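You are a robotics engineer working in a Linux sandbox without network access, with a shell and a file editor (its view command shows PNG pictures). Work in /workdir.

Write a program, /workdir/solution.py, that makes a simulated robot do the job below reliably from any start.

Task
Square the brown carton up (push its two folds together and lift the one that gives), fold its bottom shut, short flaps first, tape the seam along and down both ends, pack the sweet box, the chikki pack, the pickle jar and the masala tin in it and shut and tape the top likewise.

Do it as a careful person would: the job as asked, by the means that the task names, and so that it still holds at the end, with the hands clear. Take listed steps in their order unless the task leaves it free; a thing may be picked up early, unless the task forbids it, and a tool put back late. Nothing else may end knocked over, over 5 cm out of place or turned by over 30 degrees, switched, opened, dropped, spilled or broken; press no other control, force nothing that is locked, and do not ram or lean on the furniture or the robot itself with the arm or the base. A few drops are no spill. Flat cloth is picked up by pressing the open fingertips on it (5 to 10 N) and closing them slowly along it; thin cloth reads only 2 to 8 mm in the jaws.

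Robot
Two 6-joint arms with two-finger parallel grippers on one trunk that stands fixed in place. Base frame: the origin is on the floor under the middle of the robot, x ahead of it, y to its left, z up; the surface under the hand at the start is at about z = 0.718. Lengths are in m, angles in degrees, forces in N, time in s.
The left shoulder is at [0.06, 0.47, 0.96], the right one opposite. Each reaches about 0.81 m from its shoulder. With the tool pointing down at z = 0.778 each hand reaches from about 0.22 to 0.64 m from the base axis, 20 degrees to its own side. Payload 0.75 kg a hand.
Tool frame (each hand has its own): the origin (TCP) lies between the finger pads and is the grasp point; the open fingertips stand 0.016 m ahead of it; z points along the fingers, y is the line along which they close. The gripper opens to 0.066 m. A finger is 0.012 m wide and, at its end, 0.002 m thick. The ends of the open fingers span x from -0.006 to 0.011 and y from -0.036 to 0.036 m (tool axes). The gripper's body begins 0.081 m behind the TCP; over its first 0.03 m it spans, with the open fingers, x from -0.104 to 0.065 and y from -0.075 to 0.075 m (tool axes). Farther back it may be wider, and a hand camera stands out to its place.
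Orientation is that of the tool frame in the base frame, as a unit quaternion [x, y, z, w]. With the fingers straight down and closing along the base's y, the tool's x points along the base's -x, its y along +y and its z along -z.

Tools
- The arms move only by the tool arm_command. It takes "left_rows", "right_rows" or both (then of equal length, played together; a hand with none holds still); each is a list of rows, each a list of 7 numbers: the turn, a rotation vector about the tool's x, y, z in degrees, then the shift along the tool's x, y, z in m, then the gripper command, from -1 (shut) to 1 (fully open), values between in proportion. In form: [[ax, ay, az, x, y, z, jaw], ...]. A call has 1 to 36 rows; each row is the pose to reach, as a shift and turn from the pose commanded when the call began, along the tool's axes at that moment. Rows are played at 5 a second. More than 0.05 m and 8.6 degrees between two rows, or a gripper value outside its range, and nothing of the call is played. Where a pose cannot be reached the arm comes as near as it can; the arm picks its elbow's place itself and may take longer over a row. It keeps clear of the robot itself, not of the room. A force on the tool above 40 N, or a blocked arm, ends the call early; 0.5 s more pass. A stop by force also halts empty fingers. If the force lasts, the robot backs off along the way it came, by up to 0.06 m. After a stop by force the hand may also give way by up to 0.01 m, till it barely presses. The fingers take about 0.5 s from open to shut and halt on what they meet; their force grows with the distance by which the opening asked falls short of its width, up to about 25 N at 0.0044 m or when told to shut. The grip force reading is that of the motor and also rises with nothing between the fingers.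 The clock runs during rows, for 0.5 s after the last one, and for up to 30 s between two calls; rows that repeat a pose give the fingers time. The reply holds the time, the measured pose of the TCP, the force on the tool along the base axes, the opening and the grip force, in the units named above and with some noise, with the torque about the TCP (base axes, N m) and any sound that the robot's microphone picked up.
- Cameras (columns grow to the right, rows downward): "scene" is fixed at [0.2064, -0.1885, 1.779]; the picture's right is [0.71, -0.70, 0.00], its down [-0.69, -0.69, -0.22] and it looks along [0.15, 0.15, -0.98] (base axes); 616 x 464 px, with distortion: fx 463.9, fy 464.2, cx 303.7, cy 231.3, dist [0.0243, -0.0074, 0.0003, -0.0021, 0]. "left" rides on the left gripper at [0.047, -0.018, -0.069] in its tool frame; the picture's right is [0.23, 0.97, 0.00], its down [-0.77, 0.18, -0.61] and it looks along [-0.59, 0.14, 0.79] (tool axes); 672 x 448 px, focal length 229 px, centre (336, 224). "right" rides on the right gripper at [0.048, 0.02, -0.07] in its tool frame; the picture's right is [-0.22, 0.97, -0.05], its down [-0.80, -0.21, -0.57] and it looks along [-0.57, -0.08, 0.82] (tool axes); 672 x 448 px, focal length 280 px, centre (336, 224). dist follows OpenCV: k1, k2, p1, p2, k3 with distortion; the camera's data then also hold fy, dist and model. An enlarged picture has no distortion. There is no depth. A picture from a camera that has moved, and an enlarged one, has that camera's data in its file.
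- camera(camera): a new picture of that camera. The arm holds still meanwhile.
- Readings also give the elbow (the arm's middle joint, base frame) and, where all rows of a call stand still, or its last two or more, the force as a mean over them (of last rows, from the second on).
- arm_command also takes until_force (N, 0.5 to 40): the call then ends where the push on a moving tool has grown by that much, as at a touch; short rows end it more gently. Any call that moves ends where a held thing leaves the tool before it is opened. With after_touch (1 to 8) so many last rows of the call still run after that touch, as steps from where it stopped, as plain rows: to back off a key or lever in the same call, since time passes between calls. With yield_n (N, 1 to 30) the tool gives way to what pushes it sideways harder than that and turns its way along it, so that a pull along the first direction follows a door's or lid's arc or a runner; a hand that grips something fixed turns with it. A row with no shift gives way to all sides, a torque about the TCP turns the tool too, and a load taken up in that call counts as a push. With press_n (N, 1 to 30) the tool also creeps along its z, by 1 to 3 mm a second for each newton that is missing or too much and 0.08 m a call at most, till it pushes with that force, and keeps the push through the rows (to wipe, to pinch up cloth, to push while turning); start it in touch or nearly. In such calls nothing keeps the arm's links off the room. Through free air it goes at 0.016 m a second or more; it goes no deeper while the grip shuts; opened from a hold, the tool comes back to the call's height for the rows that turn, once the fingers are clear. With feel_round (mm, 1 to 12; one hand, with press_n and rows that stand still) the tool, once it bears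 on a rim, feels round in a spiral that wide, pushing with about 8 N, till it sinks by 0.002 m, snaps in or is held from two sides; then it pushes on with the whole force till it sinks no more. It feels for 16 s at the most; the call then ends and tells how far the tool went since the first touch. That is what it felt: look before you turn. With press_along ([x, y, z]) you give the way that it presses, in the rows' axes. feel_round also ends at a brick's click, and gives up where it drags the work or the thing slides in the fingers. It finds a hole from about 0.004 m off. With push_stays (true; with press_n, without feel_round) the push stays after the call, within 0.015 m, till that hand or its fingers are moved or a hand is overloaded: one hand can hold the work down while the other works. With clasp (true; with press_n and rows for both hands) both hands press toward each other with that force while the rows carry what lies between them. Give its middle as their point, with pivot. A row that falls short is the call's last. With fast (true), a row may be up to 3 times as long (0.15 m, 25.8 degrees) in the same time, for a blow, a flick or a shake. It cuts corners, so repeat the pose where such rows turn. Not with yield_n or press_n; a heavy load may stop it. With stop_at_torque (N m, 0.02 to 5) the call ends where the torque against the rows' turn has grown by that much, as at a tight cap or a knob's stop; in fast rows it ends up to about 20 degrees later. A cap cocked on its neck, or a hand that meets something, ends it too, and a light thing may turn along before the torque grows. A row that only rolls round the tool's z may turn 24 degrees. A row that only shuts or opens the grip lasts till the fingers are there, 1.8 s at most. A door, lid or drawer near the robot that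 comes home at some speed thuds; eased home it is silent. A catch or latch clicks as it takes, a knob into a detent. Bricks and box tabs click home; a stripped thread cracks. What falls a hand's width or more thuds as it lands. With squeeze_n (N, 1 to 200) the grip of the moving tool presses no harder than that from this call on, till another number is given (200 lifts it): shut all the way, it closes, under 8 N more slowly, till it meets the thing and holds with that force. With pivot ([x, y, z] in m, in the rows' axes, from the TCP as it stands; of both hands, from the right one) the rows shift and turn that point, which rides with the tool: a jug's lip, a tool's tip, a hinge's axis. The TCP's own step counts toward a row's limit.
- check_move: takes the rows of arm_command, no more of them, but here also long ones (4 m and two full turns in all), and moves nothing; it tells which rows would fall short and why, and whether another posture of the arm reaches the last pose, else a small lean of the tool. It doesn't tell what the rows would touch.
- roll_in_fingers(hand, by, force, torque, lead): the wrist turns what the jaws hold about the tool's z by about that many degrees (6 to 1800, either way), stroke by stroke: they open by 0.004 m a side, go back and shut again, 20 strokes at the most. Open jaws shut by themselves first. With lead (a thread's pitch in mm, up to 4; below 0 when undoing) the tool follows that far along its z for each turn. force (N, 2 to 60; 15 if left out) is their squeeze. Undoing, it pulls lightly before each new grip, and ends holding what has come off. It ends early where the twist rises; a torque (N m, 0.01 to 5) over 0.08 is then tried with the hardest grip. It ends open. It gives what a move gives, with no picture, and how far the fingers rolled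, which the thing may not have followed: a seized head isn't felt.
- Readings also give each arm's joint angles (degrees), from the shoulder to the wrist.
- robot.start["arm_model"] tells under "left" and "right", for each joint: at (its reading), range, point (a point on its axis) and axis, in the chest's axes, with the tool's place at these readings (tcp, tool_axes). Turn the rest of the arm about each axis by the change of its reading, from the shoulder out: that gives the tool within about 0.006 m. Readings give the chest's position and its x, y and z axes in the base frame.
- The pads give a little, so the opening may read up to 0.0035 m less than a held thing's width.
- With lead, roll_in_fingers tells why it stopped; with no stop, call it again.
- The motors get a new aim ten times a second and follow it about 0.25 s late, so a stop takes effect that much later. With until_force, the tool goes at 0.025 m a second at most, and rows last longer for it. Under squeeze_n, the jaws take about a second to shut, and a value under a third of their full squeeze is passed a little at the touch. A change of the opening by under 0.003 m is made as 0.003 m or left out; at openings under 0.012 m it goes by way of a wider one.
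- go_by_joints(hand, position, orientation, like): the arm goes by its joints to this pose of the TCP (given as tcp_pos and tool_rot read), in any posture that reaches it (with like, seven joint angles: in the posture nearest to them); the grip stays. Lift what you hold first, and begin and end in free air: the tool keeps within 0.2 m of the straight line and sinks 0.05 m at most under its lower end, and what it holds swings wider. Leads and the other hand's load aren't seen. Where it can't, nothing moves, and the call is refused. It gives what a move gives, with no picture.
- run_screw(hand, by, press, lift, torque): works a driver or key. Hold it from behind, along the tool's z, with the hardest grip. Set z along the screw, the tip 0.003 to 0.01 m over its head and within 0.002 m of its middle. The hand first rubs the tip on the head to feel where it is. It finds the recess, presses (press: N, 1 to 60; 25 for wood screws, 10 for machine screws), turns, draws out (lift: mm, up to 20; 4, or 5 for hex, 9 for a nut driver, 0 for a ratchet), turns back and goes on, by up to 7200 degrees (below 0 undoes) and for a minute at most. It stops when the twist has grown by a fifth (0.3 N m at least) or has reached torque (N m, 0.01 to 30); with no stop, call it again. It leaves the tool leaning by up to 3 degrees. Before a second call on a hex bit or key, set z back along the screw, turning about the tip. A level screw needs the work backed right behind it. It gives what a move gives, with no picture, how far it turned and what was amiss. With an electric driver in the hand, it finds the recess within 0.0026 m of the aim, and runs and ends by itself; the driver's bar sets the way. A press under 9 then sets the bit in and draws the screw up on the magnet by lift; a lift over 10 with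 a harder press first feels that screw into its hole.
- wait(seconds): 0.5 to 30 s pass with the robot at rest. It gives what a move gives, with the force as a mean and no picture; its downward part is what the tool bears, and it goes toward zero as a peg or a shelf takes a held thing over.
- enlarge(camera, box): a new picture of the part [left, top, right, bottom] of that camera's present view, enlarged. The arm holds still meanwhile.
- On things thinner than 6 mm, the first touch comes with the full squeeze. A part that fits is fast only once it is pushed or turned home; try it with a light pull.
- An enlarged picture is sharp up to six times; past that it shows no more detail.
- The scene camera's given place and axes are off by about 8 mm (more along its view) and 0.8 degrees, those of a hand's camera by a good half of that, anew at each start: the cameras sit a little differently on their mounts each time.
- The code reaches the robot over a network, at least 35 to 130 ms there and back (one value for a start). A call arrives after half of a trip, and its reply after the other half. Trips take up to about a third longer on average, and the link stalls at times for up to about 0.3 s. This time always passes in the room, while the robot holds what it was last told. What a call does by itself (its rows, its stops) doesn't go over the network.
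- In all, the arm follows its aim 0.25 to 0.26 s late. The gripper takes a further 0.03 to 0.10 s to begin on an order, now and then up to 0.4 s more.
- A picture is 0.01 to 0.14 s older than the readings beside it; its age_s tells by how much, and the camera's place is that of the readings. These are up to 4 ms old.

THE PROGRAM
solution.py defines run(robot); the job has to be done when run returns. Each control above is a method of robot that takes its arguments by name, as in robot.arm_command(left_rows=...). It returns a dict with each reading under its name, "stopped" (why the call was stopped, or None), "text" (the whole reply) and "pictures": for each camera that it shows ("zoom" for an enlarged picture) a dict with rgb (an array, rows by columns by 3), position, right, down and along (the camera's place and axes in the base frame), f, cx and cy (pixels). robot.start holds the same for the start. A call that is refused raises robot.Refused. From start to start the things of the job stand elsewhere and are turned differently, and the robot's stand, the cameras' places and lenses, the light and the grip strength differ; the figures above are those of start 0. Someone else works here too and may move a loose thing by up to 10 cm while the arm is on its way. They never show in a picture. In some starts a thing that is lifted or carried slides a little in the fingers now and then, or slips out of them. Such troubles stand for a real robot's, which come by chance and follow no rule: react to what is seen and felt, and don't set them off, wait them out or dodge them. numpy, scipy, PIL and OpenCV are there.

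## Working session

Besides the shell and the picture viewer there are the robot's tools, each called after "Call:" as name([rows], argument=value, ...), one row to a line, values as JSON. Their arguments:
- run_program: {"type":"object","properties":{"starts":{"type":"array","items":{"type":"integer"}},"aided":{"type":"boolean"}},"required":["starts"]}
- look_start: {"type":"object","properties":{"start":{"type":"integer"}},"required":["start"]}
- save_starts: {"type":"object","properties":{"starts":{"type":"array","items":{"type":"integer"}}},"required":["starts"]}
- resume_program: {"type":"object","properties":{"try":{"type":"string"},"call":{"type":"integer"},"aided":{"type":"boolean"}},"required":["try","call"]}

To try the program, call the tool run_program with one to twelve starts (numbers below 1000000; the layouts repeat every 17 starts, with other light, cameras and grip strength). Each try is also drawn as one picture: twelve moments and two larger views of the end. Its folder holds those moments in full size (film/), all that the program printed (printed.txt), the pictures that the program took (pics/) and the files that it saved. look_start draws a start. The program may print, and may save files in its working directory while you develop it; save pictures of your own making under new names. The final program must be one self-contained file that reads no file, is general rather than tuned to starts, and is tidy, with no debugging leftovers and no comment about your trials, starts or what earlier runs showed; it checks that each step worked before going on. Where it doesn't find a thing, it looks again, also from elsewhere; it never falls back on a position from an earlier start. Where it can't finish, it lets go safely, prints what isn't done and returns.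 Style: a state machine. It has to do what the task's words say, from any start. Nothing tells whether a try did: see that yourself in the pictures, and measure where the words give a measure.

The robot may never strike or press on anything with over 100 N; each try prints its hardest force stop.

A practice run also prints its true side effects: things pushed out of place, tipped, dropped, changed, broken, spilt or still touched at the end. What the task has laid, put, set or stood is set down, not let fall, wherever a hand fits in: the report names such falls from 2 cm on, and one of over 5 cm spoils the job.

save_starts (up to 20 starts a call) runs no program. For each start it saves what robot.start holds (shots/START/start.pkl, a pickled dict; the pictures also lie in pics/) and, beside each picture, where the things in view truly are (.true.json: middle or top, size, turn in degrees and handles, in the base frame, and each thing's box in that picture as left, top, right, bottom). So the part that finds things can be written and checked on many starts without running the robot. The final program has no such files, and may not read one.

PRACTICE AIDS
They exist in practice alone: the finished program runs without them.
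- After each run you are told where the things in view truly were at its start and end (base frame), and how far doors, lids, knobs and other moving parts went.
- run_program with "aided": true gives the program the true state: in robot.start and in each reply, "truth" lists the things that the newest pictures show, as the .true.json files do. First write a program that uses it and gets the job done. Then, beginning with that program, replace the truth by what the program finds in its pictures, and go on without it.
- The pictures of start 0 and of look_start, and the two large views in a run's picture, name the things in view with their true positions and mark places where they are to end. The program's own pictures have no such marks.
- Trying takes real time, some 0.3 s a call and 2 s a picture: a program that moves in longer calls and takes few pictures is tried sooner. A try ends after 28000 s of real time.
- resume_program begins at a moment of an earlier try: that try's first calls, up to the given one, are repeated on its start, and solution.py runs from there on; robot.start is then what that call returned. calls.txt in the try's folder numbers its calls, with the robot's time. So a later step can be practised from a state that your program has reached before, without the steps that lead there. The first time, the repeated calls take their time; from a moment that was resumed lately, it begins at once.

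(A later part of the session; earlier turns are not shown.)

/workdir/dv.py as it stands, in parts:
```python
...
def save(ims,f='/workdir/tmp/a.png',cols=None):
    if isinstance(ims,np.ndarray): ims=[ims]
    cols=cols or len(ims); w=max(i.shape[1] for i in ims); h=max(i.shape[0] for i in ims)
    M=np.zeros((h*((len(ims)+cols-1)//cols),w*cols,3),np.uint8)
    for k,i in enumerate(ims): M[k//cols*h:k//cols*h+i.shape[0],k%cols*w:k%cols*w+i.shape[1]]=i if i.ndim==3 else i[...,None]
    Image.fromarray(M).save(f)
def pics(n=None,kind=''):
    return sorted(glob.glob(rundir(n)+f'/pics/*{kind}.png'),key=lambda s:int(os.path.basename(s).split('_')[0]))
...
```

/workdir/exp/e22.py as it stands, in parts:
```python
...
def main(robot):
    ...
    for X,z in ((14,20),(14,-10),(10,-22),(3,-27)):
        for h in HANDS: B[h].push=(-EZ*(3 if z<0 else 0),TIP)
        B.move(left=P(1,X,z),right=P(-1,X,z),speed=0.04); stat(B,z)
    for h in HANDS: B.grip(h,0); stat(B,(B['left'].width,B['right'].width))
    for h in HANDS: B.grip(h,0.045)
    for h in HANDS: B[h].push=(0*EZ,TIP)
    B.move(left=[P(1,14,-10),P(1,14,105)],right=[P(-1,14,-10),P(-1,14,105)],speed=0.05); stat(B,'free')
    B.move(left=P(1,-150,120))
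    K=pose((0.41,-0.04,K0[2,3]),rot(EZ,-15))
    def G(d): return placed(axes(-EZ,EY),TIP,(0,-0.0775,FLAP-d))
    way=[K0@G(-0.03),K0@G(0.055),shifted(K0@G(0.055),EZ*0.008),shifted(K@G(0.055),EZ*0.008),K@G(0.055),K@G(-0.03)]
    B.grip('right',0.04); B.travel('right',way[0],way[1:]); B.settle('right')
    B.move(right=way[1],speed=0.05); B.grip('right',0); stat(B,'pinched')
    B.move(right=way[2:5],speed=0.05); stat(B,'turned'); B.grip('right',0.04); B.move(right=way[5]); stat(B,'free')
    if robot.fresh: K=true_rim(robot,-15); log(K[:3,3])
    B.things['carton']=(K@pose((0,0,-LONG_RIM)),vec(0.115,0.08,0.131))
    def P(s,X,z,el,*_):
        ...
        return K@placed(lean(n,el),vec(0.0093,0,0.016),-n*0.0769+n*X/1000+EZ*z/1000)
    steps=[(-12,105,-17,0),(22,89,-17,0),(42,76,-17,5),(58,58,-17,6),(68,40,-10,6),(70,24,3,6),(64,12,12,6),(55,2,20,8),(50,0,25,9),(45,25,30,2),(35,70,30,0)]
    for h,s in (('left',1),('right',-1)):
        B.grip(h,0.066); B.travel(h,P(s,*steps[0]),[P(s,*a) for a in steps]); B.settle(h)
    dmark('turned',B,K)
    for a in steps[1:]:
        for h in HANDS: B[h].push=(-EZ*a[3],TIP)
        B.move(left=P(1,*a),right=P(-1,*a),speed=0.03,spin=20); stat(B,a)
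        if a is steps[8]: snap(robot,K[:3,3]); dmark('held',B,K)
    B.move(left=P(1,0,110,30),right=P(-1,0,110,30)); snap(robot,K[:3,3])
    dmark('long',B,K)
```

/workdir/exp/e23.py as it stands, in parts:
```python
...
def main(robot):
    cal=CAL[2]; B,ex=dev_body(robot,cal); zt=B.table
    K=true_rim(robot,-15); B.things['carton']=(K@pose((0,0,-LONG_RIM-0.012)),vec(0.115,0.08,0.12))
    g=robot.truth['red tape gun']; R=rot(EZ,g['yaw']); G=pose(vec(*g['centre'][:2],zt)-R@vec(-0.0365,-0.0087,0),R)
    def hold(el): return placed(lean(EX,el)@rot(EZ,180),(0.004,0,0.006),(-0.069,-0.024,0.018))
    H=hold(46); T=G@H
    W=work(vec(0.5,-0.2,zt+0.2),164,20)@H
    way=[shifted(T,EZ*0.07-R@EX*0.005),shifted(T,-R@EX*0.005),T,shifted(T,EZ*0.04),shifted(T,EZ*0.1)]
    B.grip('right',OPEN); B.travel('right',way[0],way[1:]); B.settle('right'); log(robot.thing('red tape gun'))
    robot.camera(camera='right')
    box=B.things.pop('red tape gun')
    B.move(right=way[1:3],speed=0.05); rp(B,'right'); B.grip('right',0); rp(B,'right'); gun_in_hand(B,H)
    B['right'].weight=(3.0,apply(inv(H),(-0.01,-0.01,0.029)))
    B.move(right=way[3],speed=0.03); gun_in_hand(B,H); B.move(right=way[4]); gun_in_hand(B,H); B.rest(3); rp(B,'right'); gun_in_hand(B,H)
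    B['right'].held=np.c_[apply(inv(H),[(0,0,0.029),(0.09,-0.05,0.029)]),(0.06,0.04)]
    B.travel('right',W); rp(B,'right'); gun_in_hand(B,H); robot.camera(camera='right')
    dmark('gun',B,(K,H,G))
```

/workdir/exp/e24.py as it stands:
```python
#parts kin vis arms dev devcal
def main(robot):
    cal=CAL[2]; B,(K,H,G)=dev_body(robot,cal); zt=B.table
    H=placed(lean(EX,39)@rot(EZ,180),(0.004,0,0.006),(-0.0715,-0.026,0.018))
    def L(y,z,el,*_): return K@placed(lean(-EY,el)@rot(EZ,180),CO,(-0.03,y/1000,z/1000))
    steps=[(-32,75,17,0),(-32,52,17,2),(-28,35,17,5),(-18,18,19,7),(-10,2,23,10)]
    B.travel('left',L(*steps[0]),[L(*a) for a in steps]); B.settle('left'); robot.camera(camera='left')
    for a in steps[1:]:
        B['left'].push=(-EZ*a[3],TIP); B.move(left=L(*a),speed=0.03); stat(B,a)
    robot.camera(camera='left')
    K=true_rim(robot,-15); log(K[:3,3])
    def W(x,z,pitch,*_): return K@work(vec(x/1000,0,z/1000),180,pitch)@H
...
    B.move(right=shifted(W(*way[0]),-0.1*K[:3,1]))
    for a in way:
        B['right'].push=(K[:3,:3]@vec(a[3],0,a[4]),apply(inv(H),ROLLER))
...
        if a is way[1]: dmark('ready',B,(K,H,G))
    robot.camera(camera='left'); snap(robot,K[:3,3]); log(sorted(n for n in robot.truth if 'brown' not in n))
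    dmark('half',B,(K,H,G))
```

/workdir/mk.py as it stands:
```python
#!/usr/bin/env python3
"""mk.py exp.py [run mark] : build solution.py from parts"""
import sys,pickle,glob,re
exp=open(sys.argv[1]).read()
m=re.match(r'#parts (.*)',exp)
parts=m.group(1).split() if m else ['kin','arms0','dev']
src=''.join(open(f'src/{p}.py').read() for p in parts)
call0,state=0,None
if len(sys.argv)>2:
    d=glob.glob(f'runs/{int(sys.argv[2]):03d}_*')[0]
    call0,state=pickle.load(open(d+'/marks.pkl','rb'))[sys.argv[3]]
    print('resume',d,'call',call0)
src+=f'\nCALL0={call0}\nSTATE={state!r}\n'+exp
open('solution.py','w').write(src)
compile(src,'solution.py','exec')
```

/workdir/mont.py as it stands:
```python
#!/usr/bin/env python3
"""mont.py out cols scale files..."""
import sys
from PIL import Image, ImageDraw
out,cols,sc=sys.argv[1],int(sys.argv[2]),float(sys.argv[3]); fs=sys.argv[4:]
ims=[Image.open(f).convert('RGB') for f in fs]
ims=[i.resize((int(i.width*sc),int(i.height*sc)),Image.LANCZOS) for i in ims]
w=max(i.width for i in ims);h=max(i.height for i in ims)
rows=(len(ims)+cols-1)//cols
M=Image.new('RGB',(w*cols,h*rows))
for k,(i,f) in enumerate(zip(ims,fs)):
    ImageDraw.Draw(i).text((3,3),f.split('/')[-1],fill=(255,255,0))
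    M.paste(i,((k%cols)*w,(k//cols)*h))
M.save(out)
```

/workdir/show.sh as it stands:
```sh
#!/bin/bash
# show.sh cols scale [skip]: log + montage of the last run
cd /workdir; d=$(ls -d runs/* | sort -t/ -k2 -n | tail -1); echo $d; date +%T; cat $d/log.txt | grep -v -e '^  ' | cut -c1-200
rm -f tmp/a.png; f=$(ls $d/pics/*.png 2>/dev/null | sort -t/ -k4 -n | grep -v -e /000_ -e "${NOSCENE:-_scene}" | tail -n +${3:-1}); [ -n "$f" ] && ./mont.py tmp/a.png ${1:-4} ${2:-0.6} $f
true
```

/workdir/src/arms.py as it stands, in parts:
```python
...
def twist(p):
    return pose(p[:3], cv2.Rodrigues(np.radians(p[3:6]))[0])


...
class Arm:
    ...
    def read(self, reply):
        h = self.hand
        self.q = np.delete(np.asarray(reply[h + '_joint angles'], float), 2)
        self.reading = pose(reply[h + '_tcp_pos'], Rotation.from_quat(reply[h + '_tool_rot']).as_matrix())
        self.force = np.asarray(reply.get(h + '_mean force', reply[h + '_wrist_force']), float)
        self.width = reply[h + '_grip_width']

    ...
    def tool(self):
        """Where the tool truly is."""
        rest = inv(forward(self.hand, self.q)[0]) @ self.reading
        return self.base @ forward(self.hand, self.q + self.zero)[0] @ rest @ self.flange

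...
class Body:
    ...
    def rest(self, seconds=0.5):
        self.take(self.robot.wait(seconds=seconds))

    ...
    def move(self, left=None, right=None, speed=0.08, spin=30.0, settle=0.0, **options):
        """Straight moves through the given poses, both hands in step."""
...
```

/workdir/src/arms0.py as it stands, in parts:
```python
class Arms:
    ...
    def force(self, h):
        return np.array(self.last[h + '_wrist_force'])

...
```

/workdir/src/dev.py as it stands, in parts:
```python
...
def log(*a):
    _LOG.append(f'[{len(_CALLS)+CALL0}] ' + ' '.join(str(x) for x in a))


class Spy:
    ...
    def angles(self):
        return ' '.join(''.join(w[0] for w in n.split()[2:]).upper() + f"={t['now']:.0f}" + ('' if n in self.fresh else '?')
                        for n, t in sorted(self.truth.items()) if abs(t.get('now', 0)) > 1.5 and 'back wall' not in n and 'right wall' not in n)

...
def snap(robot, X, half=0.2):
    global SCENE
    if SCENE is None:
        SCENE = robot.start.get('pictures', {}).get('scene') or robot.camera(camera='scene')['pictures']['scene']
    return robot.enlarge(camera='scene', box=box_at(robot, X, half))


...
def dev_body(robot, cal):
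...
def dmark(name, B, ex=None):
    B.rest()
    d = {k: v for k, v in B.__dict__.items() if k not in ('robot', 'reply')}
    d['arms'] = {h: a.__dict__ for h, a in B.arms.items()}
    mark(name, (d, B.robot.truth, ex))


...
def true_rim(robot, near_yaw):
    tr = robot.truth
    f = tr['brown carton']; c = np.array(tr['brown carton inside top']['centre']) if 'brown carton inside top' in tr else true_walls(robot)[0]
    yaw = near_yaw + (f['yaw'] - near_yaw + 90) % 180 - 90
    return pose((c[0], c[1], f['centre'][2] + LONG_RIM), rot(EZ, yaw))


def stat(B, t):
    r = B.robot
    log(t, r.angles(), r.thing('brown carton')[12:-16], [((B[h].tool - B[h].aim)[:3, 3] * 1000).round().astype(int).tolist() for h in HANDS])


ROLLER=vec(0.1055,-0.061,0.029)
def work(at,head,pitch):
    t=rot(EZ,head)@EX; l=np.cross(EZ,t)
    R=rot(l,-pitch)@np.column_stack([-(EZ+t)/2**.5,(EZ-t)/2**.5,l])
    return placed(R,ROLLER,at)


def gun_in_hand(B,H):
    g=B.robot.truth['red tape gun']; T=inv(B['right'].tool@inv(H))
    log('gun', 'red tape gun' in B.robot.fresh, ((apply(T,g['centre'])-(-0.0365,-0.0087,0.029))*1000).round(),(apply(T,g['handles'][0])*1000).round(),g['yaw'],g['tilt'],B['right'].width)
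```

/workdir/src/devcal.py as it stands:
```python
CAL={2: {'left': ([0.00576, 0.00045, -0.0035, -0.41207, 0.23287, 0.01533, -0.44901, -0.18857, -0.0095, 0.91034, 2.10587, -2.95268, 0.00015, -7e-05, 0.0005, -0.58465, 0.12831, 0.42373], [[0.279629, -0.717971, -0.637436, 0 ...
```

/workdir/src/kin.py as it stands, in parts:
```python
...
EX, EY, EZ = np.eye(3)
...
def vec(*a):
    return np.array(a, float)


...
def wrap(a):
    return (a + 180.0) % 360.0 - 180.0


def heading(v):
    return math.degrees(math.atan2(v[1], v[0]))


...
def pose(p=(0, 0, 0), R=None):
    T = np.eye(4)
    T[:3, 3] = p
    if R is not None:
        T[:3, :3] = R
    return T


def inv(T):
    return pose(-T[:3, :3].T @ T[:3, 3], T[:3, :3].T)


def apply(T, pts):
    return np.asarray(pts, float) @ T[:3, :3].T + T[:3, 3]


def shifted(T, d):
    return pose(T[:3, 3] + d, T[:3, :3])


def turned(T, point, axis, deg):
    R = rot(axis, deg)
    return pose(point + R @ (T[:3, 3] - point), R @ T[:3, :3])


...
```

View /workdir/tmp/a.png

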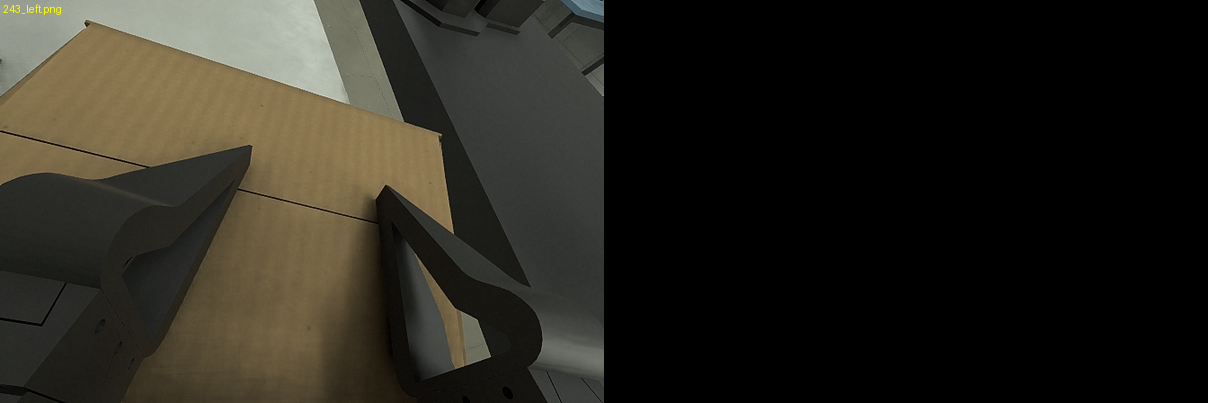

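```bash
cd /workdir && python3 - <<'E'
import re
def bodyof(f): return open(f).read().split('\n',3)[3]
a=bodyof('exp/e22.py').replace('(0.41,-0.04,','(0.38,-0.09,')
a=re.sub(r"\n *dmark\('(turned|long)'.*",'',a).replace("        if a is steps[8]: snap(robot,K[:3,3]); dmark('held',B,K)\n",'').replace('; snap(robot,K[:3,3])','')
b=bodyof('exp/e23.py').replace("    robot.camera(camera='right')\n",'').replace("; robot.camera(camera='right')",'').replace("    dmark('gun',B,(K,H,G))\n",'').replace('vec(0.5,-0.2,zt+0.2)','vec(0.51,-0.2,zt+0.2)')
c=bodyof('exp/e24.py').split("    robot.camera(camera='left')\n    K=")[0].replace("; robot.camera(camera='left')",'')
open('exp/e25.py','w').write("#parts kin vis arms dev devcal\ndef main(robot):\n    cal=CAL[2]; B,ex=dev_body(robot,cal); zt=B.table\n"+a+b+c+"    K=true_rim(robot,-15); log(K[:3,3]); dmark('held',B,(K,H,G))\n")
E
./mk.py exp/e25.py 36 short
```

```text
resume runs/036_start2 call 128
```

Call:
resume_program(try="036_start2", call=128, aided=true)

```text
start 2: the program ran to its end; ended at 364 s after 55 calls; force stops 0; side effects: carton back bottom is still touched; carton front bottom is still touched; tape gun is still touched; picture: runs/044_start2/film.png
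truly, at the start (base frame, m): brown carton middle [0.467, -0.07, 0.713], turned -84.0 degrees; sweet box middle [0.398, 0.142, 0.728], turned 170.0 degrees; brown carton inside top [0.418, -0.075, 0.79], turned -84.0 degrees; chikki pack middle [0.403, 0.253, 0.725], turned 167.0 degrees; pickle jar middle [0.271, 0.347, 0.74], turned 69.0 degrees; masala tin middle [0.287, 0.13, 0.734], turned -77.0 degrees; brown carton front bottom flap middle [0.374, -0.079, 0.713], turned to 0.0 degrees (shut 90.0, open 0.0); brown carton left bottom flap middle [0.374, -0.044, 0.719], turned to 0.0 degrees (shut 90.0, open 0.0); brown carton back bottom flap middle [0.388, -0.229, 0.722], turned to 0.0 degrees (shut 90.0, open 0.0); brown carton left wall middle [0.464, -0.035, 0.719], turned to 2.0 degrees (shut 90.0, open 0.0); brown carton back wall middle [0.482, -0.22, 0.722], turned to 178.0 degrees (shut 90.0, open 0.0); brown carton left top flap middle [0.553, -0.027, 0.719], turned to 0.0 degrees (shut 90.0, open 0.0); brown carton front top flap middle [0.561, -0.061, 0.713], turned to 0.0 degrees (shut 90.0, open 0.0); brown carton back top flap middle [0.575, -0.21, 0.722], turned to 0.0 degrees (shut 90.0, open 0.0); red tape gun middle [0.501, -0.437, 0.74], turned 9.0 degrees
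truly, at the end (base frame, m): brown carton middle [0.364, -0.143, 0.843], turned -16.0 degrees; sweet box middle [0.442, 0.485, 0.728], turned 90.0 degrees; brown carton inside top [0.385, -0.068, 0.892], turned -16.0 degrees; chikki pack middle [0.55, 0.484, 0.725], turned 90.0 degrees; pickle jar middle [0.271, 0.347, 0.74], turned 69.0 degrees; masala tin middle [0.317, 0.482, 0.734], turned -47.0 degrees; brown carton left bottom flap middle [0.317, -0.051, 0.889], turned to 97.9 degrees (shut 90.0, open 0.0); brown carton front bottom flap middle [0.375, -0.105, 0.898], turned to 90.5 degrees (shut 90.0, open 0.0); brown carton back bottom flap middle [0.402, -0.033, 0.898], turned to 89.4 degrees (shut 90.0, open 0.0); red tape gun middle [0.5, -0.193, 1.058], turned -2.0 degrees; brown carton left wall middle [0.281, -0.039, 0.842], turned to 87.4 degrees (shut 90.0, open 0.0); brown carton back wall middle [0.413, 0.003, 0.842], turned to 92.6 degrees (shut 90.0, open 0.0); brown carton right bottom flap middle [0.46, -0.088, 0.889], turned to 97.8 degrees (shut 90.0, open 0.0); brown carton right wall middle [0.496, -0.1, 0.842], turned to 87.4 degrees (shut 90.0, open 0.0); brown carton left top flap middle [0.281, -0.04, 0.752], turned to 0.1 degrees (shut 90.0, open 0.0)
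truly, parts that move: brown carton front bottom flap turns from 90 (shut) to 0 (open) degrees: 0 at the start, -1.4 to 90.5 on the way, 90.5 at the end; brown carton left bottom flap turns from 90 (shut) to 0 (open) degrees: 0 at the start, 0 to 172 on the way, 97.9 at the end; brown carton back bottom flap turns from 90 (shut) to 0 (open) degrees: 0 at the start, -1.5 to 89.4 on the way, 89.4 at the end; brown carton left wall turns from 90 (shut) to 0 (open) degrees: 2 at the start, 2 to 90.6 on the way, 87.4 at the end; brown carton back wall turns from 90 (shut) to 0 (open) degrees: 178 at the start, 89.4 to 178 on the way, 92.6 at the end; brown carton left top flap turns from 90 (shut) to 0 (open) degrees: 0 at the start, 0 to 0.1 on the way, 0.1 at the end; brown carton front top flap turns from 90 (shut) to 0 (open) degrees: 0 at the start, -2.7 to 5 on the way, -0.7 at the end; brown carton back top flap turns from 90 (shut) to 0 (open) degrees: 0 at the start, -0.3 to 18.7 on the way, 10.9 at the end
```

```bash
cd /workdir && ./show.sh 2 0.9 2 | tail -26 | cut -c1-150; cat > exp/e26.py <<'E'
#parts kin vis arms dev devcal
def main(robot):
    cal=CAL[2]; B,(K,H,G)=dev_body(robot,cal); zt=B.table
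    H=shifted(H,vec(0.001,0.002,0.003))
    def W(x,z,pitch,*_): return K@work(vec(x/1000,0,z/1000),180,pitch)@H
    way=[(150,10,25,0,0),(145,-45,38,0,0),(126,-45,38,-4,0),(126,-25,38,-4,0),(126,0,35,-4,0),(122,10,30,-3,-3),(112,14,22,0,-5),(70,14,10,0,-5),(30,14,0,0,-5)]
    for a in way:
        B['right'].push=(K[:3,:3]@vec(a[3],0,a[4]),apply(inv(H),ROLLER))
        B.move(right=W(*a),speed=0.04,spin=20); stat(B,a); gun_in_hand(B,H)
    robot.camera(camera='left'); snap(robot,K[:3,3]); log(sorted(n for n in robot.truth if 'brown' not in n))
    dmark('half',B,(K,H,G))
E
./mk.py exp/e26.py 44 held && python3 dry.py
```

```text
[157] (22, 89, -17, 0) LBF=98 LW=87 RBF=98  c=[0.359, -0.163, 0.843] yaw=-15.0 tilt=90  [[-1, 0, -1], [-1, 0, 0]]
[158] (42, 76, -17, 5) BBF=13 FBF=16 LBF=98 LW=87 RBF=98  c=[0.359, -0.163, 0.843] yaw=-15.0 tilt=90  [[0, 1, 9], [0, 0, 10]]
[159] (58, 58, -17, 6) BBF=32 FBF=47 FTF=2 LBF=98 LW=87 RBF=98  c=[0.358, -0.165, 0.843] yaw=-15.0 tilt=90  [[-1, -1, 14], [0, 0, -1]]
[160] (68, 40, -10, 6) BBF=52 BTF=7 FBF=61 FTF=-2 LBF=98 LW=87 RBF=98  c=[0.361, -0.156, 0.843] yaw=-15.0 tilt=90  [[-1, 0, 11], [-1, -3, -5]]
[161] (70, 24, 3, 6) BBF=69 BTF=13 FBF=70 FTF=-2 LBF=98 LW=87 RBF=98  c=[0.363, -0.146, 0.843] yaw=-15.0 tilt=91  [[-1, 0, 3], [0, -2, -3]]
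[162] (64, 12, 12, 6) BBF=78 BTF=17 FBF=79 FTF=-2 LBF=98 LW=87 RBF=98  c=[0.365, -0.141, 0.843] yaw=-15.0 tilt=91  [[-1, 0, 0], [-2, -1, -2]]
[163] (55, 2, 20, 8) BBF=88 BTF=19 FBF=90 FTF=-3 LBF=98 LW=87 RBF=98  c=[0.365, -0.137, 0.843] yaw=-15.0 tilt=91  [[-5, -2, -5], [0, -1, 0]]
[164] (50, 0, 25, 9) BBF=88 BTF=19 FBF=90 FTF=-3 LBF=98 LW=87 RBF=98  c=[0.365, -0.137, 0.843] yaw=-15.0 tilt=91  [[-5, -3, -3], [0, -1, 2]]
[165] (45, 25, 30, 2) BBF=70 BTF=11 FBF=48 LBF=98 LW=87 RBF=98  c=[0.366, -0.137, 0.845] yaw=-16.0 tilt=9 [[-3, 0, -2], [-1, -2, -6]]
[166] (35, 70, 30, 0) BBF=46 BTF=7 FBF=47 LBF=98 LW=87 RBF=98  c=[0.364, -0.143, 0.843] yaw=-16.0 tilt=90  [[-2, 0, -3], [0, -1, -2]]
[170] red tape gun c=[0.501, -0.437, 0.74] yaw=9.0 tilt=0 z=[0.711, 0.769]
[171]  R tip [ 0.476 -0.457  0.01 ] err [-2.4 -1.2 -0.9] [ 0.   0.3 -0.2] F [-8. -1.  6.] w 0.0659 q [ -3  35 136 169  36   3]
[172]  R tip [ 0.475 -0.457  0.009] err [-2.7 -0.6 -1.5] [ 0.1  0.6 -0.3] F [-8.  0.  7.] w 0.0219 q [ -2  35 136 169  35   4]
[172] gun True [3. 2. 2.] [-127.  -22.   30.] 8.0 0 0.0219
[173] gun True [ 4.  3. -2.] [-125.  -23.   38.] 9.0 7 0.0219
[174] gun True [ 4.  3. -2.] [-126.  -22.   37.] 9.0 7 0.0219
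[175]  R tip [ 0.475 -0.456  0.108] err [-2.7 -0.1 -2.9] [-0.4  0.9  0.4] F [  6.  -1. -15.] w 0.0219 q [ -2  13 138 155  16  19]
[175] gun True [ 4.  3. -2.] [-125.  -23.   37.] 9.0 7 0.0219
[177]  R tip [ 0.477 -0.173  0.367] err [-1.7 -0.9 -0.9] [ 0.1  0.5 -0.4] F [-2.  1. -0.] w 0.0219 q [ 27   0  98  34  39 -73]
[177] gun True [ 3.  1. -6.] [-127.  -24.   33.] -2.0 95 0.0219
[179] (-32, 52, 17, 2) BBF=49 BTF=8 FBF=47 LBF=98 LW=87 RBF=98  c=[0.364, -0.143, 0.843] yaw=-16.0 tilt=90  [[-1, 0, 0], [-2, -1, -1]]
[180] (-28, 35, 17, 5) BBF=66 BTF=5 FBF=66 FTF=5 LBF=98 LW=87 RBF=98  c=[0.362, -0.151, 0.843] yaw=-16.0 tilt=90  [[-1, 1, -3], [-2, -1, -1]]
[181] (-18, 18, 19, 7) BBF=83 BTF=8 FBF=83 FTF=2 LBF=98 LW=87 RBF=98  c=[0.363, -0.147, 0.843] yaw=-16.0 tilt=90  [[-1, 1, -9], [-2, -1, -1]]
[182] (-10, 2, 23, 10) BBF=89 BTF=11 FBF=90 LBF=98 LW=87 RBF=98  c=[0.364, -0.143, 0.843] yaw=-16.0 tilt=90  [[-2, -1, -2], [-2, -1, -1]]
[182] [ 0.3885 -0.0698  0.8987]
[183] MARK held
resume runs/044_start2 call 183
dry ok
```

Call:
resume_program(try="044_start2", call=183, aided=true)

```text
start 2: the program ran to its end; ended at 382 s after 13 calls; force stops 0; side effects: carton back bottom is still touched; carton front bottom is still touched; tape gun is still touched; picture: runs/045_start2/film.png
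truly, at the start (base frame, m): brown carton middle [0.467, -0.07, 0.713], turned -84.0 degrees; sweet box middle [0.398, 0.142, 0.728], turned 170.0 degrees; brown carton inside top [0.418, -0.075, 0.79], turned -84.0 degrees; chikki pack middle [0.403, 0.253, 0.725], turned 167.0 degrees; pickle jar middle [0.271, 0.347, 0.74], turned 69.0 degrees; masala tin middle [0.287, 0.13, 0.734], turned -77.0 degrees; brown carton front bottom flap middle [0.374, -0.079, 0.713], turned to 0.0 degrees (shut 90.0, open 0.0); brown carton left bottom flap middle [0.374, -0.044, 0.719], turned to 0.0 degrees (shut 90.0, open 0.0); brown carton back bottom flap middle [0.388, -0.229, 0.722], turned to 0.0 degrees (shut 90.0, open 0.0); brown carton left wall middle [0.464, -0.035, 0.719], turned to 2.0 degrees (shut 90.0, open 0.0); brown carton back wall middle [0.482, -0.22, 0.722], turned to 178.0 degrees (shut 90.0, open 0.0); brown carton left top flap middle [0.553, -0.027, 0.719], turned to 0.0 degrees (shut 90.0, open 0.0); brown carton front top flap middle [0.561, -0.061, 0.713], turned to 0.0 degrees (shut 90.0, open 0.0); brown carton back top flap middle [0.575, -0.21, 0.722], turned to 0.0 degrees (shut 90.0, open 0.0); red tape gun middle [0.501, -0.437, 0.74], turned 9.0 degrees
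truly, at the end (base frame, m): brown carton middle [0.365, -0.142, 0.843], turned -16.0 degrees; sweet box middle [0.442, 0.485, 0.728], turned 90.0 degrees; brown carton inside top [0.386, -0.068, 0.892], turned -16.0 degrees; chikki pack middle [0.55, 0.484, 0.725], turned 90.0 degrees; pickle jar middle [0.271, 0.347, 0.74], turned 69.0 degrees; masala tin middle [0.317, 0.482, 0.734], turned -47.0 degrees; brown carton left bottom flap middle [0.317, -0.05, 0.889], turned to 97.9 degrees (shut 90.0, open 0.0); brown carton front bottom flap middle [0.375, -0.105, 0.898], turned to 90.5 degrees (shut 90.0, open 0.0); brown carton back bottom flap middle [0.402, -0.033, 0.898], turned to 89.4 degrees (shut 90.0, open 0.0); red tape gun middle [0.358, -0.068, 1.045], turned -22.0 degrees; brown carton left wall middle [0.281, -0.039, 0.842], turned to 87.4 degrees (shut 90.0, open 0.0); brown carton back wall middle [0.413, 0.004, 0.841], turned to 92.6 degrees (shut 90.0, open 0.0); brown carton right bottom flap middle [0.46, -0.088, 0.889], turned to 97.8 degrees (shut 90.0, open 0.0); brown carton right wall middle [0.496, -0.1, 0.842], turned to 87.4 degrees (shut 90.0, open 0.0); brown carton left top flap middle [0.281, -0.039, 0.752], turned to 0.1 degrees (shut 90.0, open 0.0)
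truly, parts that move: brown carton front bottom flap turns from 90 (shut) to 0 (open) degrees: 0 at the start, -1.4 to 90.5 on the way, 90.5 at the end; brown carton left bottom flap turns from 90 (shut) to 0 (open) degrees: 0 at the start, 0 to 172 on the way, 97.9 at the end; brown carton back bottom flap turns from 90 (shut) to 0 (open) degrees: 0 at the start, -1.5 to 89.4 on the way, 89.4 at the end; brown carton left wall turns from 90 (shut) to 0 (open) degrees: 2 at the start, 2 to 90.6 on the way, 87.4 at the end; brown carton back wall turns from 90 (shut) to 0 (open) degrees: 178 at the start, 89.4 to 178 on the way, 92.6 at the end; brown carton left top flap turns from 90 (shut) to 0 (open) degrees: 0 at the start, 0 to 0.1 on the way, 0.1 at the end; brown carton front top flap turns from 90 (shut) to 0 (open) degrees: 0 at the start, -2.7 to 5 on the way, -0.9 at the end; brown carton back top flap turns from 90 (shut) to 0 (open) degrees: 0 at the start, -0.3 to 18.7 on the way, 11.1 at the end
```

```bash
cd /workdir; ./show.sh 2 0.9
```

```text
runs/045_start2
10:54:21
[184] (150, 10, 25, 0, 0) BBF=89 BTF=11 FBF=90 LBF=98 LW=87 RBF=98  c=[0.364, -0.143, 0.843] yaw=-16.0 tilt=90  [[-2, -1, -2], [-2, -1, -2]]
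[184] gun True [1. 0. 3.] [-130.  -25.   29.] -20.0 89 0.0219
[185] (145, -45, 38, 0, 0) BBF=89 BTF=11 FBF=90 LBF=98 LW=87 RBF=98  c=[0.364, -0.143, 0.843] yaw=-16.0 tilt=90  [[-2, -1, -2], [0, -1, 0]]
[185] gun True [1. 0. 2.] [-129.  -25.   29.] -28.0 89 0.0219
[186] (126, -45, 38, -4, 0) BBF=89 BTF=11 FBF=90 LBF=98 LW=87 RBF=98  c=[0.364, -0.142, 0.843] yaw=-16.0 tilt=90  [[-2, -1, -2], [-1, 0, -4]]
[186] gun True [1. 1. 2.] [-129.  -26.   29.] -28.0 89 0.0219
[187] (126, -25, 38, -4, 0) BBF=89 BTF=11 FBF=90 LBF=98 LW=87 RBF=98  c=[0.364, -0.142, 0.843] yaw=-16.0 tilt=90  [[-2, -1, -2], [-1, -1, -7]]
[187] gun True [1. 1. 2.] [-129.  -26.   29.] -31.0 88 0.0219
[188] (126, 0, 35, -4, 0) BBF=89 BTF=11 FBF=90 LBF=98 LW=87 RBF=98  c=[0.364, -0.142, 0.843] yaw=-16.0 tilt=90  [[-2, -1, -2], [-1, 0, -5]]
[188] gun True [1. 1. 2.] [-129.  -26.   29.] -26.0 88 0.0219
[189] (122, 10, 30, -3, -3) BBF=89 BTF=11 FBF=90 LBF=98 LW=87 RBF=98  c=[0.364, -0.142, 0.843] yaw=-16.0 tilt=90  [[-2, -1, -2], [1, -1, -10]]
[189] gun True [0. 1. 1.] [-129.  -26.   29.] -24.0 88 0.0219
[190] (112, 14, 22, 0, -5) BBF=89 BTF=11 FBF=90 LBF=98 LW=87 RBF=98  c=[0.364, -0.142, 0.843] yaw=-16.0 tilt=90  [[-2, -1, -2], [5, -4, -12]]
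[190] gun True [1. 1. 2.] [-130.  -26.   29.] -22.0 87 0.0219
[191] (70, 14, 10, 0, -5) BBF=89 BTF=11 FBF=90 LBF=98 LW=87 RBF=98  c=[0.365, -0.142, 0.843] yaw=-16.0 tilt=90  [[-2, -1, -2], [1, -1, -5]]
[191] gun True [-0.  2.  4.] [-129.  -28.   27.] -23.0 85 0.0222
[192] (30, 14, 0, 0, -5) BBF=89 BTF=11 FBF=90 LBF=98 LW=87 RBF=98  c=[0.365, -0.142, 0.843] yaw=-16.0 tilt=90  [[-2, -1, -2], [2, -2, -6]]
[192] gun True [-0.  1.  4.] [-130.  -28.   28.] -22.0 86 0.0222
[195] ['chikki pack', 'leaflet', 'masala tin', 'pickle jar', 'red tape gun', 'sweet box']
[196] MARK half
```

View /workdir/tmp/a.png

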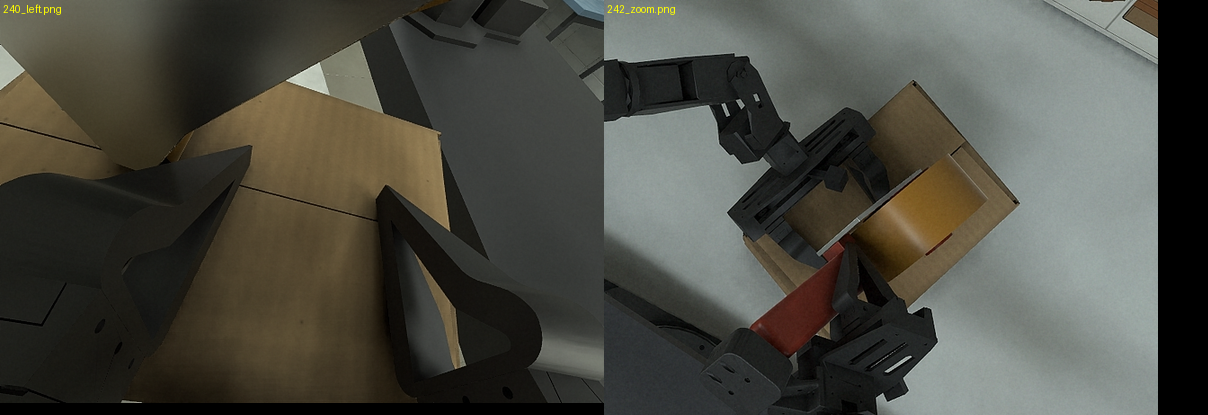

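```bash
cd /workdir && cat > tmp/t.py <<'E'
import sys; sys.path.insert(0,'/workdir')
from dv import *
def crop(f,b,s): 
    im=np.array(Image.open(f).convert('RGB'))[b[1]:b[3],b[0]:b[2]]
    return cv2.resize((255*(im/255)**0.7).astype(np.uint8),None,fx=s,fy=s,interpolation=cv2.INTER_CUBIC)
save([crop(pics(40,'zoom')[0],(400,40,600,220),3),crop(pics(42,'right')[0],(200,0,420,180),3),crop(pics(41,'left')[0],(40,0,240,150),3)])
E
python3 tmp/t.py
```

```text
(no output)
```

View /workdir/tmp/a.png

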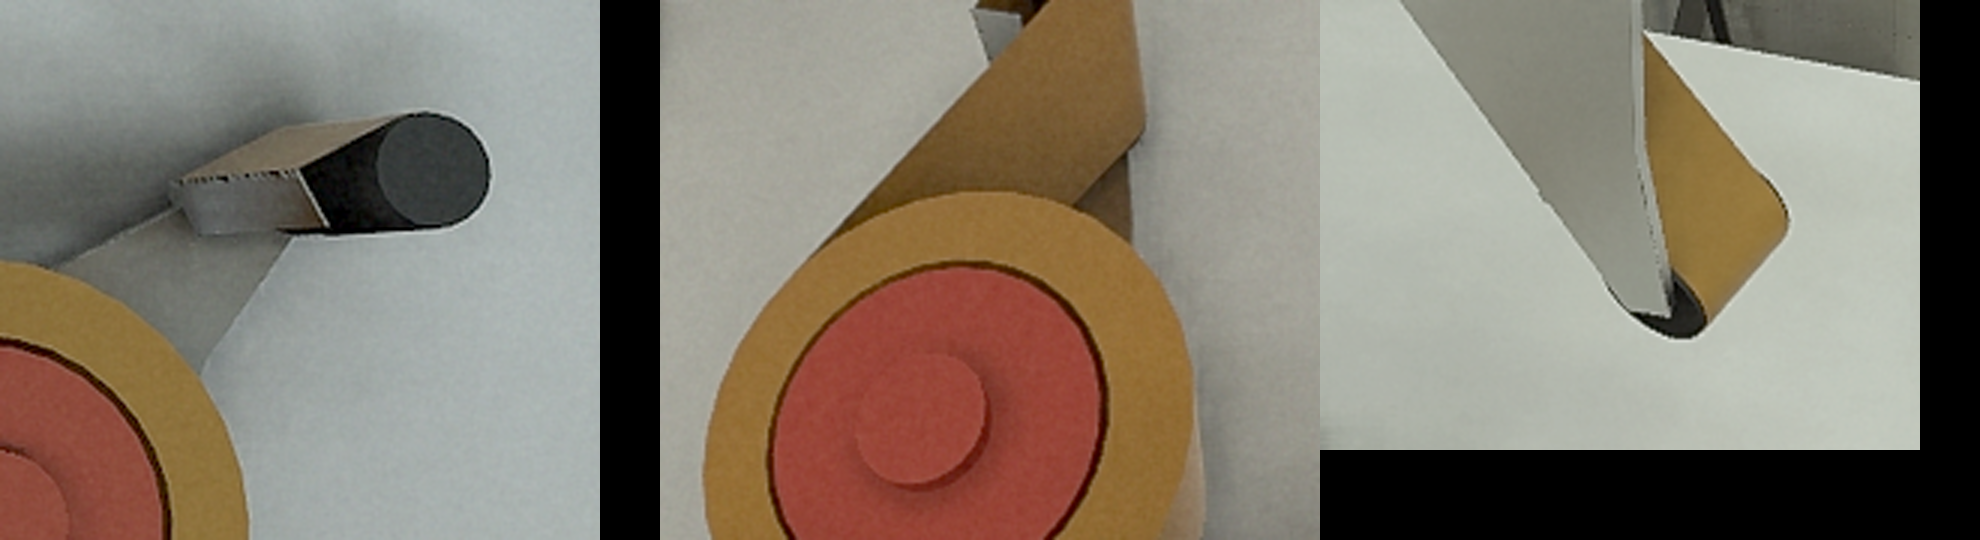

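```bash
cd /workdir && cat > exp/e27.py <<'E'
#parts kin vis arms dev devcal
def main(robot):
    cal=CAL[2]; B,(K,H,G)=dev_body(robot,cal); zt=B.table
    def W(x,z,pitch,*_): return K@work(vec(x/1000,0,z/1000),180,pitch)@H
    def go(*a,speed=0.03):
        B['right'].push=(K[:3,:3]@vec(a[3],0,a[4]),apply(inv(H),ROLLER))
        B.move(right=W(*a),speed=speed,spin=20); r=B['right']
        log(a,(apply(inv(K)@r.tool@inv(H),ROLLER)*1000).round(),r.force.round(),robot.angles()); gun_in_hand(B,H)
    for p,f in ((0,10),(-30,6),(45,8)):
        go(60,40,p,0,0); go(90,25,p,0,0); go(90,14,p,0,-f); B.rest(2); go(60,14,p,0,-f,speed=0.015); robot.camera(camera='left'); go(45,40,p,0,0); robot.camera(camera='left')
E
./mk.py exp/e27.py 45 half && python3 dry.py
```

```text
resume runs/045_start2 call 196
dry ok
```

Call:
resume_program(try="045_start2", call=196, aided=true)

```text
start 2: the program ran to its end; ended at 425 s after 25 calls; force stops 0; side effects: carton back bottom is still touched; carton front bottom is still touched; tape gun is still touched; picture: runs/046_start2/film.png
truly, at the start (base frame, m): brown carton middle [0.467, -0.07, 0.713], turned -84.0 degrees; sweet box middle [0.398, 0.142, 0.728], turned 170.0 degrees; brown carton inside top [0.418, -0.075, 0.79], turned -84.0 degrees; chikki pack middle [0.403, 0.253, 0.725], turned 167.0 degrees; pickle jar middle [0.271, 0.347, 0.74], turned 69.0 degrees; masala tin middle [0.287, 0.13, 0.734], turned -77.0 degrees; brown carton front bottom flap middle [0.374, -0.079, 0.713], turned to 0.0 degrees (shut 90.0, open 0.0); brown carton left bottom flap middle [0.374, -0.044, 0.719], turned to 0.0 degrees (shut 90.0, open 0.0); brown carton back bottom flap middle [0.388,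 -0.229, 0.722], turned to 0.0 degrees (shut 90.0, open 0.0); brown carton left wall middle [0.464, -0.035, 0.719], turned to 2.0 degrees (shut 90.0, open 0.0); brown carton back wall middle [0.482, -0.22, 0.722], turned to 178.0 degrees (shut 90.0, open 0.0); brown carton left top flap middle [0.553, -0.027, 0.719], turned to 0.0 degrees (shut 90.0, open 0.0); brown carton front top flap middle [0.561, -0.061, 0.713], turned to 0.0 degrees (shut 90.0, open 0.0); brown carton back top flap middle [0.575, -0.21, 0.722], turned to 0.0 degrees (shut 90.0, open 0.0); red tape gun middle [0.501, -0.437, 0.74], turned 9.0 degrees
truly, at the end (base frame, m): brown carton middle [0.365, -0.142, 0.843], turned -16.0 degrees; sweet box middle [0.442, 0.485, 0.728], turned 90.0 degrees; brown carton inside top [0.386, -0.068, 0.892], turned -16.0 degrees; chikki pack middle [0.55, 0.484, 0.725], turned 90.0 degrees; pickle jar middle [0.271, 0.347, 0.74], turned 69.0 degrees; masala tin middle [0.317, 0.482, 0.734], turned -47.0 degrees; brown carton left bottom flap middle [0.316, -0.05, 0.883], turned to 106.8 degrees (shut 90.0, open 0.0); brown carton back bottom flap middle [0.403, -0.032, 0.897], turned to 89.9 degrees (shut 90.0, open 0.0); brown carton front bottom flap middle [0.375, -0.105, 0.897], turned to 90.8 degrees (shut 90.0, open 0.0); red tape gun middle [0.481, -0.103, 1.075], turned -112.0 degrees; brown carton left wall middle [0.281, -0.038, 0.842], turned to 87.4 degrees (shut 90.0, open 0.0); brown carton back wall middle [0.413, 0.004, 0.841], turned to 92.6 degrees (shut 90.0, open 0.0); brown carton right bottom flap middle [0.461, -0.087, 0.889], turned to 97.8 degrees (shut 90.0, open 0.0); brown carton left top flap middle [0.281, -0.039, 0.752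], turned to 0.1 degrees (shut 90.0, open 0.0)
truly, parts that move: brown carton front bottom flap turns from 90 (shut) to 0 (open) degrees: 0 at the start, 0 to 90.8 on the way, 90.8 at the end; brown carton left bottom flap turns from 90 (shut) to 0 (open) degrees: 0 at the start, 0 to 106.8 on the way, 106.8 at the end; brown carton back bottom flap turns from 90 (shut) to 0 (open) degrees: 0 at the start, 0 to 90 on the way, 89.9 at the end; brown carton left wall turns from 90 (shut) to 0 (open) degrees: 2 at the start, 2 to 87.4 on the way, 87.4 at the end; brown carton back wall turns from 90 (shut) to 0 (open) degrees: 178 at the start, 92.6 to 178 on the way, 92.6 at the end; brown carton left top flap turns from 90 (shut) to 0 (open) degrees: 0 at the start, 0 to 0.1 on the way, 0.1 at the end; brown carton front top flap turns from 90 (shut) to 0 (open) degrees: 0 at the start, 0 to 0 on the way, 0 at the end; brown carton back top flap turns from 90 (shut) to 0 (open) degrees: 0 at the start, 0 to 0 on the way, 0 at the end
```

```bash
cd /workdir && ./show.sh 4 0.6 | sed 's/LBF.*//'
```

```text
runs/046_start2
10:57:08
[197] (60, 40, 0, 0, 0) [58. -2. 34.] [ -0.   2. -12.] BBF=89 BTF=11? FBF=90 
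[197] gun True [1. 0. 3.] [-129.  -26.   27.] -22.0 87 0.0219
[198] (90, 25, 0, 0, 0) [88.  1. 24.] [-2.  0.  0.] BBF=89 BTF=11? FBF=90 
[198] gun True [1. 1. 4.] [-129.  -26.   27.] -21.0 88 0.0219
[199] (90, 14, 0, 0, -10) [88. -2.  6.] [-0.  2. 11.] BBF=89 BTF=11? FBF=91 
[199] gun True [-1.  2.  4.] [-130.  -28.   27.] -22.0 86 0.0222
[201] (60, 14, 0, 0, -10) [60. -5.  2.] [ 8. 10.  3.] BBF=90 BTF=11? FBF=91 
[201] gun True [-1.  3.  4.] [-130.  -31.   28.] -21.0 87 0.0226
[203] (45, 40, 0, 0, 0) [43. -1. 34.] [  2.   1. -13.] BBF=90 BTF=11? FBF=91 
[203] gun True [1. 1. 3.] [-129.  -26.   28.] -20.0 88 0.0219
[205] (60, 40, -30, 0, 0) [59. -0. 38.] [2. 2. 2.] BBF=90 BTF=11? FBF=91 
[205] gun True [1. 1. 4.] [-129.  -26.   29.] -19.0 89 0.0219
[206] (90, 25, -30, 0, 0) [88. -0. 23.] [-1.  2.  2.] BBF=90 BTF=11? FBF=91 
[206] gun True [0. 1. 4.] [-129.  -25.   29.] -19.0 89 0.0219
[207] (90, 14, -30, 0, -6) [88. -3.  6.] [1. 1. 6.] BBF=90 BTF=11? FBF=91 
[207] gun True [-0.  1.  5.] [-129.  -26.   29.] -20.0 88 0.022
[209] (60, 14, -30, 0, -6) [64. -8.  2.] [  2. -12.   2.] BBF=90 BTF=11? FBF=91 
[209] gun True [0. 3. 5.] [-129.  -28.   27.] -22.0 88 0.0222
[211] (45, 40, -30, 0, 0) [44. -1. 34.] [  2.  -1. -12.] BBF=90 BTF=11? FBF=91 
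[211] gun True [-0.  0.  6.] [-129.  -25.   27.] -22.0 88 0.0219
[214] (60, 40, 45, 0, 0) [59. -2. 38.] [-19. -11. -16.] BBF=90 BTF=11? FBF=91 
[214] gun True [1. 0. 5.] [-128.  -25.   25.] -107.0 84 0.0219
[215] (90, 25, 45, 0, 0) [89. -3. 26.] [-21. -12. -14.] BBF=90 BTF=11? FBF=91 
[215] gun True [1. 1. 4.] [-128.  -25.   24.] -112.0 84 0.0219
[216] (90, 14, 45, 0, -8) [92. -4. 13.] [19. 10. 12.] BBF=90 BTF=11? FBF=91 
[216] gun True [1. 0. 5.] [-128.  -24.   23.] -110.0 83 0.0219
[218] (60, 14, 45, 0, -8) [67. -3. 13.] [18.  9. 10.] BBF=90 BTF=11? FBF=91 
[218] gun True [1. 1. 5.] [-129.  -25.   23.] -103.0 83 0.0219
[220] (45, 40, 45, 0, 0) [45. -3. 35.] [  2.   0. -11.] BBF=90 BTF=11? FBF=91 
[220] gun True [2. 0. 5.] [-128.  -25.   23.] -112.0 83 0.0219
```

View /workdir/tmp/a.png

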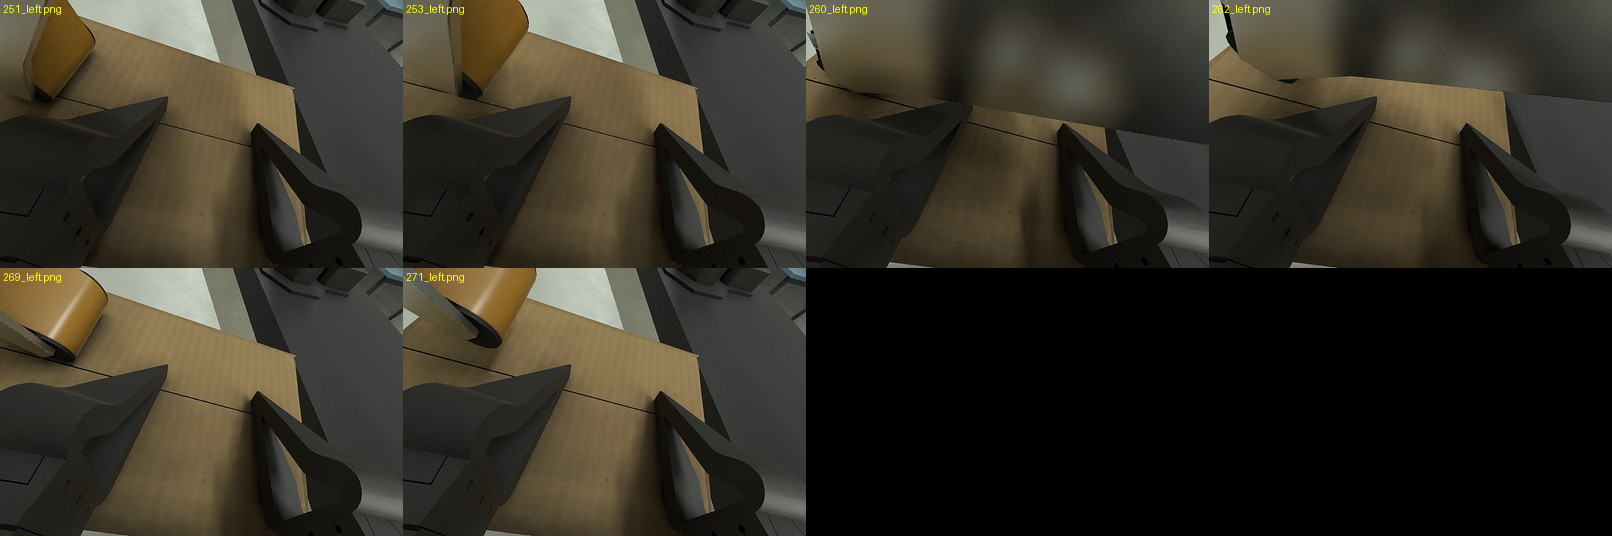

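```bash
cd /workdir && cat >> src/dev.py <<'E'


def true_hold(B,H):
    g=B.robot.truth['red tape gun']; T=B['right'].tool; P=pose((-0.069,-0.024,0.018))
    def G(p): return T@inv(H)@P@twist(p)@inv(P)
    def f(p):
        M=G(p)
        return np.r_[(apply(M,(-0.0365,-0.0087,0.029))-g['centre'])/0.0007,(apply(M,(-0.13,-0.0245,0.029))-g['handles'][0])/0.0007,
            (math.degrees(math.acos(M[2,2]))-g['tilt'])/0.4,wrap(heading(M[:3,0])-g['yaw'])*math.hypot(*M[:2,0])/0.4,p[:3]/0.003,p[3]/1,p[4]/10,p[5]/3]
    r=optimize.least_squares(f,np.zeros(6)); log('hold',(r.x*(1e3,1e3,1e3,1,1,1)).round(1),round(r.cost,1),g['tilt'])
    return inv(G(r.x))@T
E
cat > exp/e27.py <<'E'
#parts kin vis arms dev devcal
def main(robot):
    cal=CAL[2]; B,(K,H,G)=dev_body(robot,cal); zt=B.table
    def W(x,z,pitch,f,roll): return K@turned(work(vec(x/1000,0,z/1000),180,pitch),vec(x/1000,0,z/1000),EX,roll)@H
    def go(*a,speed=0.03):
        B['right'].push=(vec(0,0,-a[3]),apply(inv(H),ROLLER))
        B.move(right=W(*a),speed=speed,spin=20); r=B['right']
        log(a,(apply(inv(K)@r.tool@inv(H),ROLLER)*1000).round(),r.force.round(),robot.truth['red tape gun']['tilt'])
    for p,f in ((20,8),(45,8)):
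        go(50,35,p,0,0); H=true_hold(B,H); go(80,25,p,0,0); go(80,14,p,f,0); go(75,14,p,f,2,speed=0.005); go(70,14,p,f,4,speed=0.005); go(65,14,p,f,7,speed=0.005); go(45,14,p,f,3,speed=0.015); robot.camera(camera='left'); go(35,35,p,0,0); robot.camera(camera='left')
    log(B.reply.keys())
E
./mk.py exp/e27.py 45 half && python3 dry.py | tail -5
```

```text
resume runs/045_start2 call 196
  File "<string>", line 873, in go
  File "<string>", line 522, in move
Trouble: the right hand cannot reach along its path

['[196] (45, 14, 20, 8, 3) [45. -0. 14.] [ 6.  6. -3.] 86', '[197] (35, 35, 20, 0, 0) [35. -0. 35.] [ 6.  6. -3.] 86']
```

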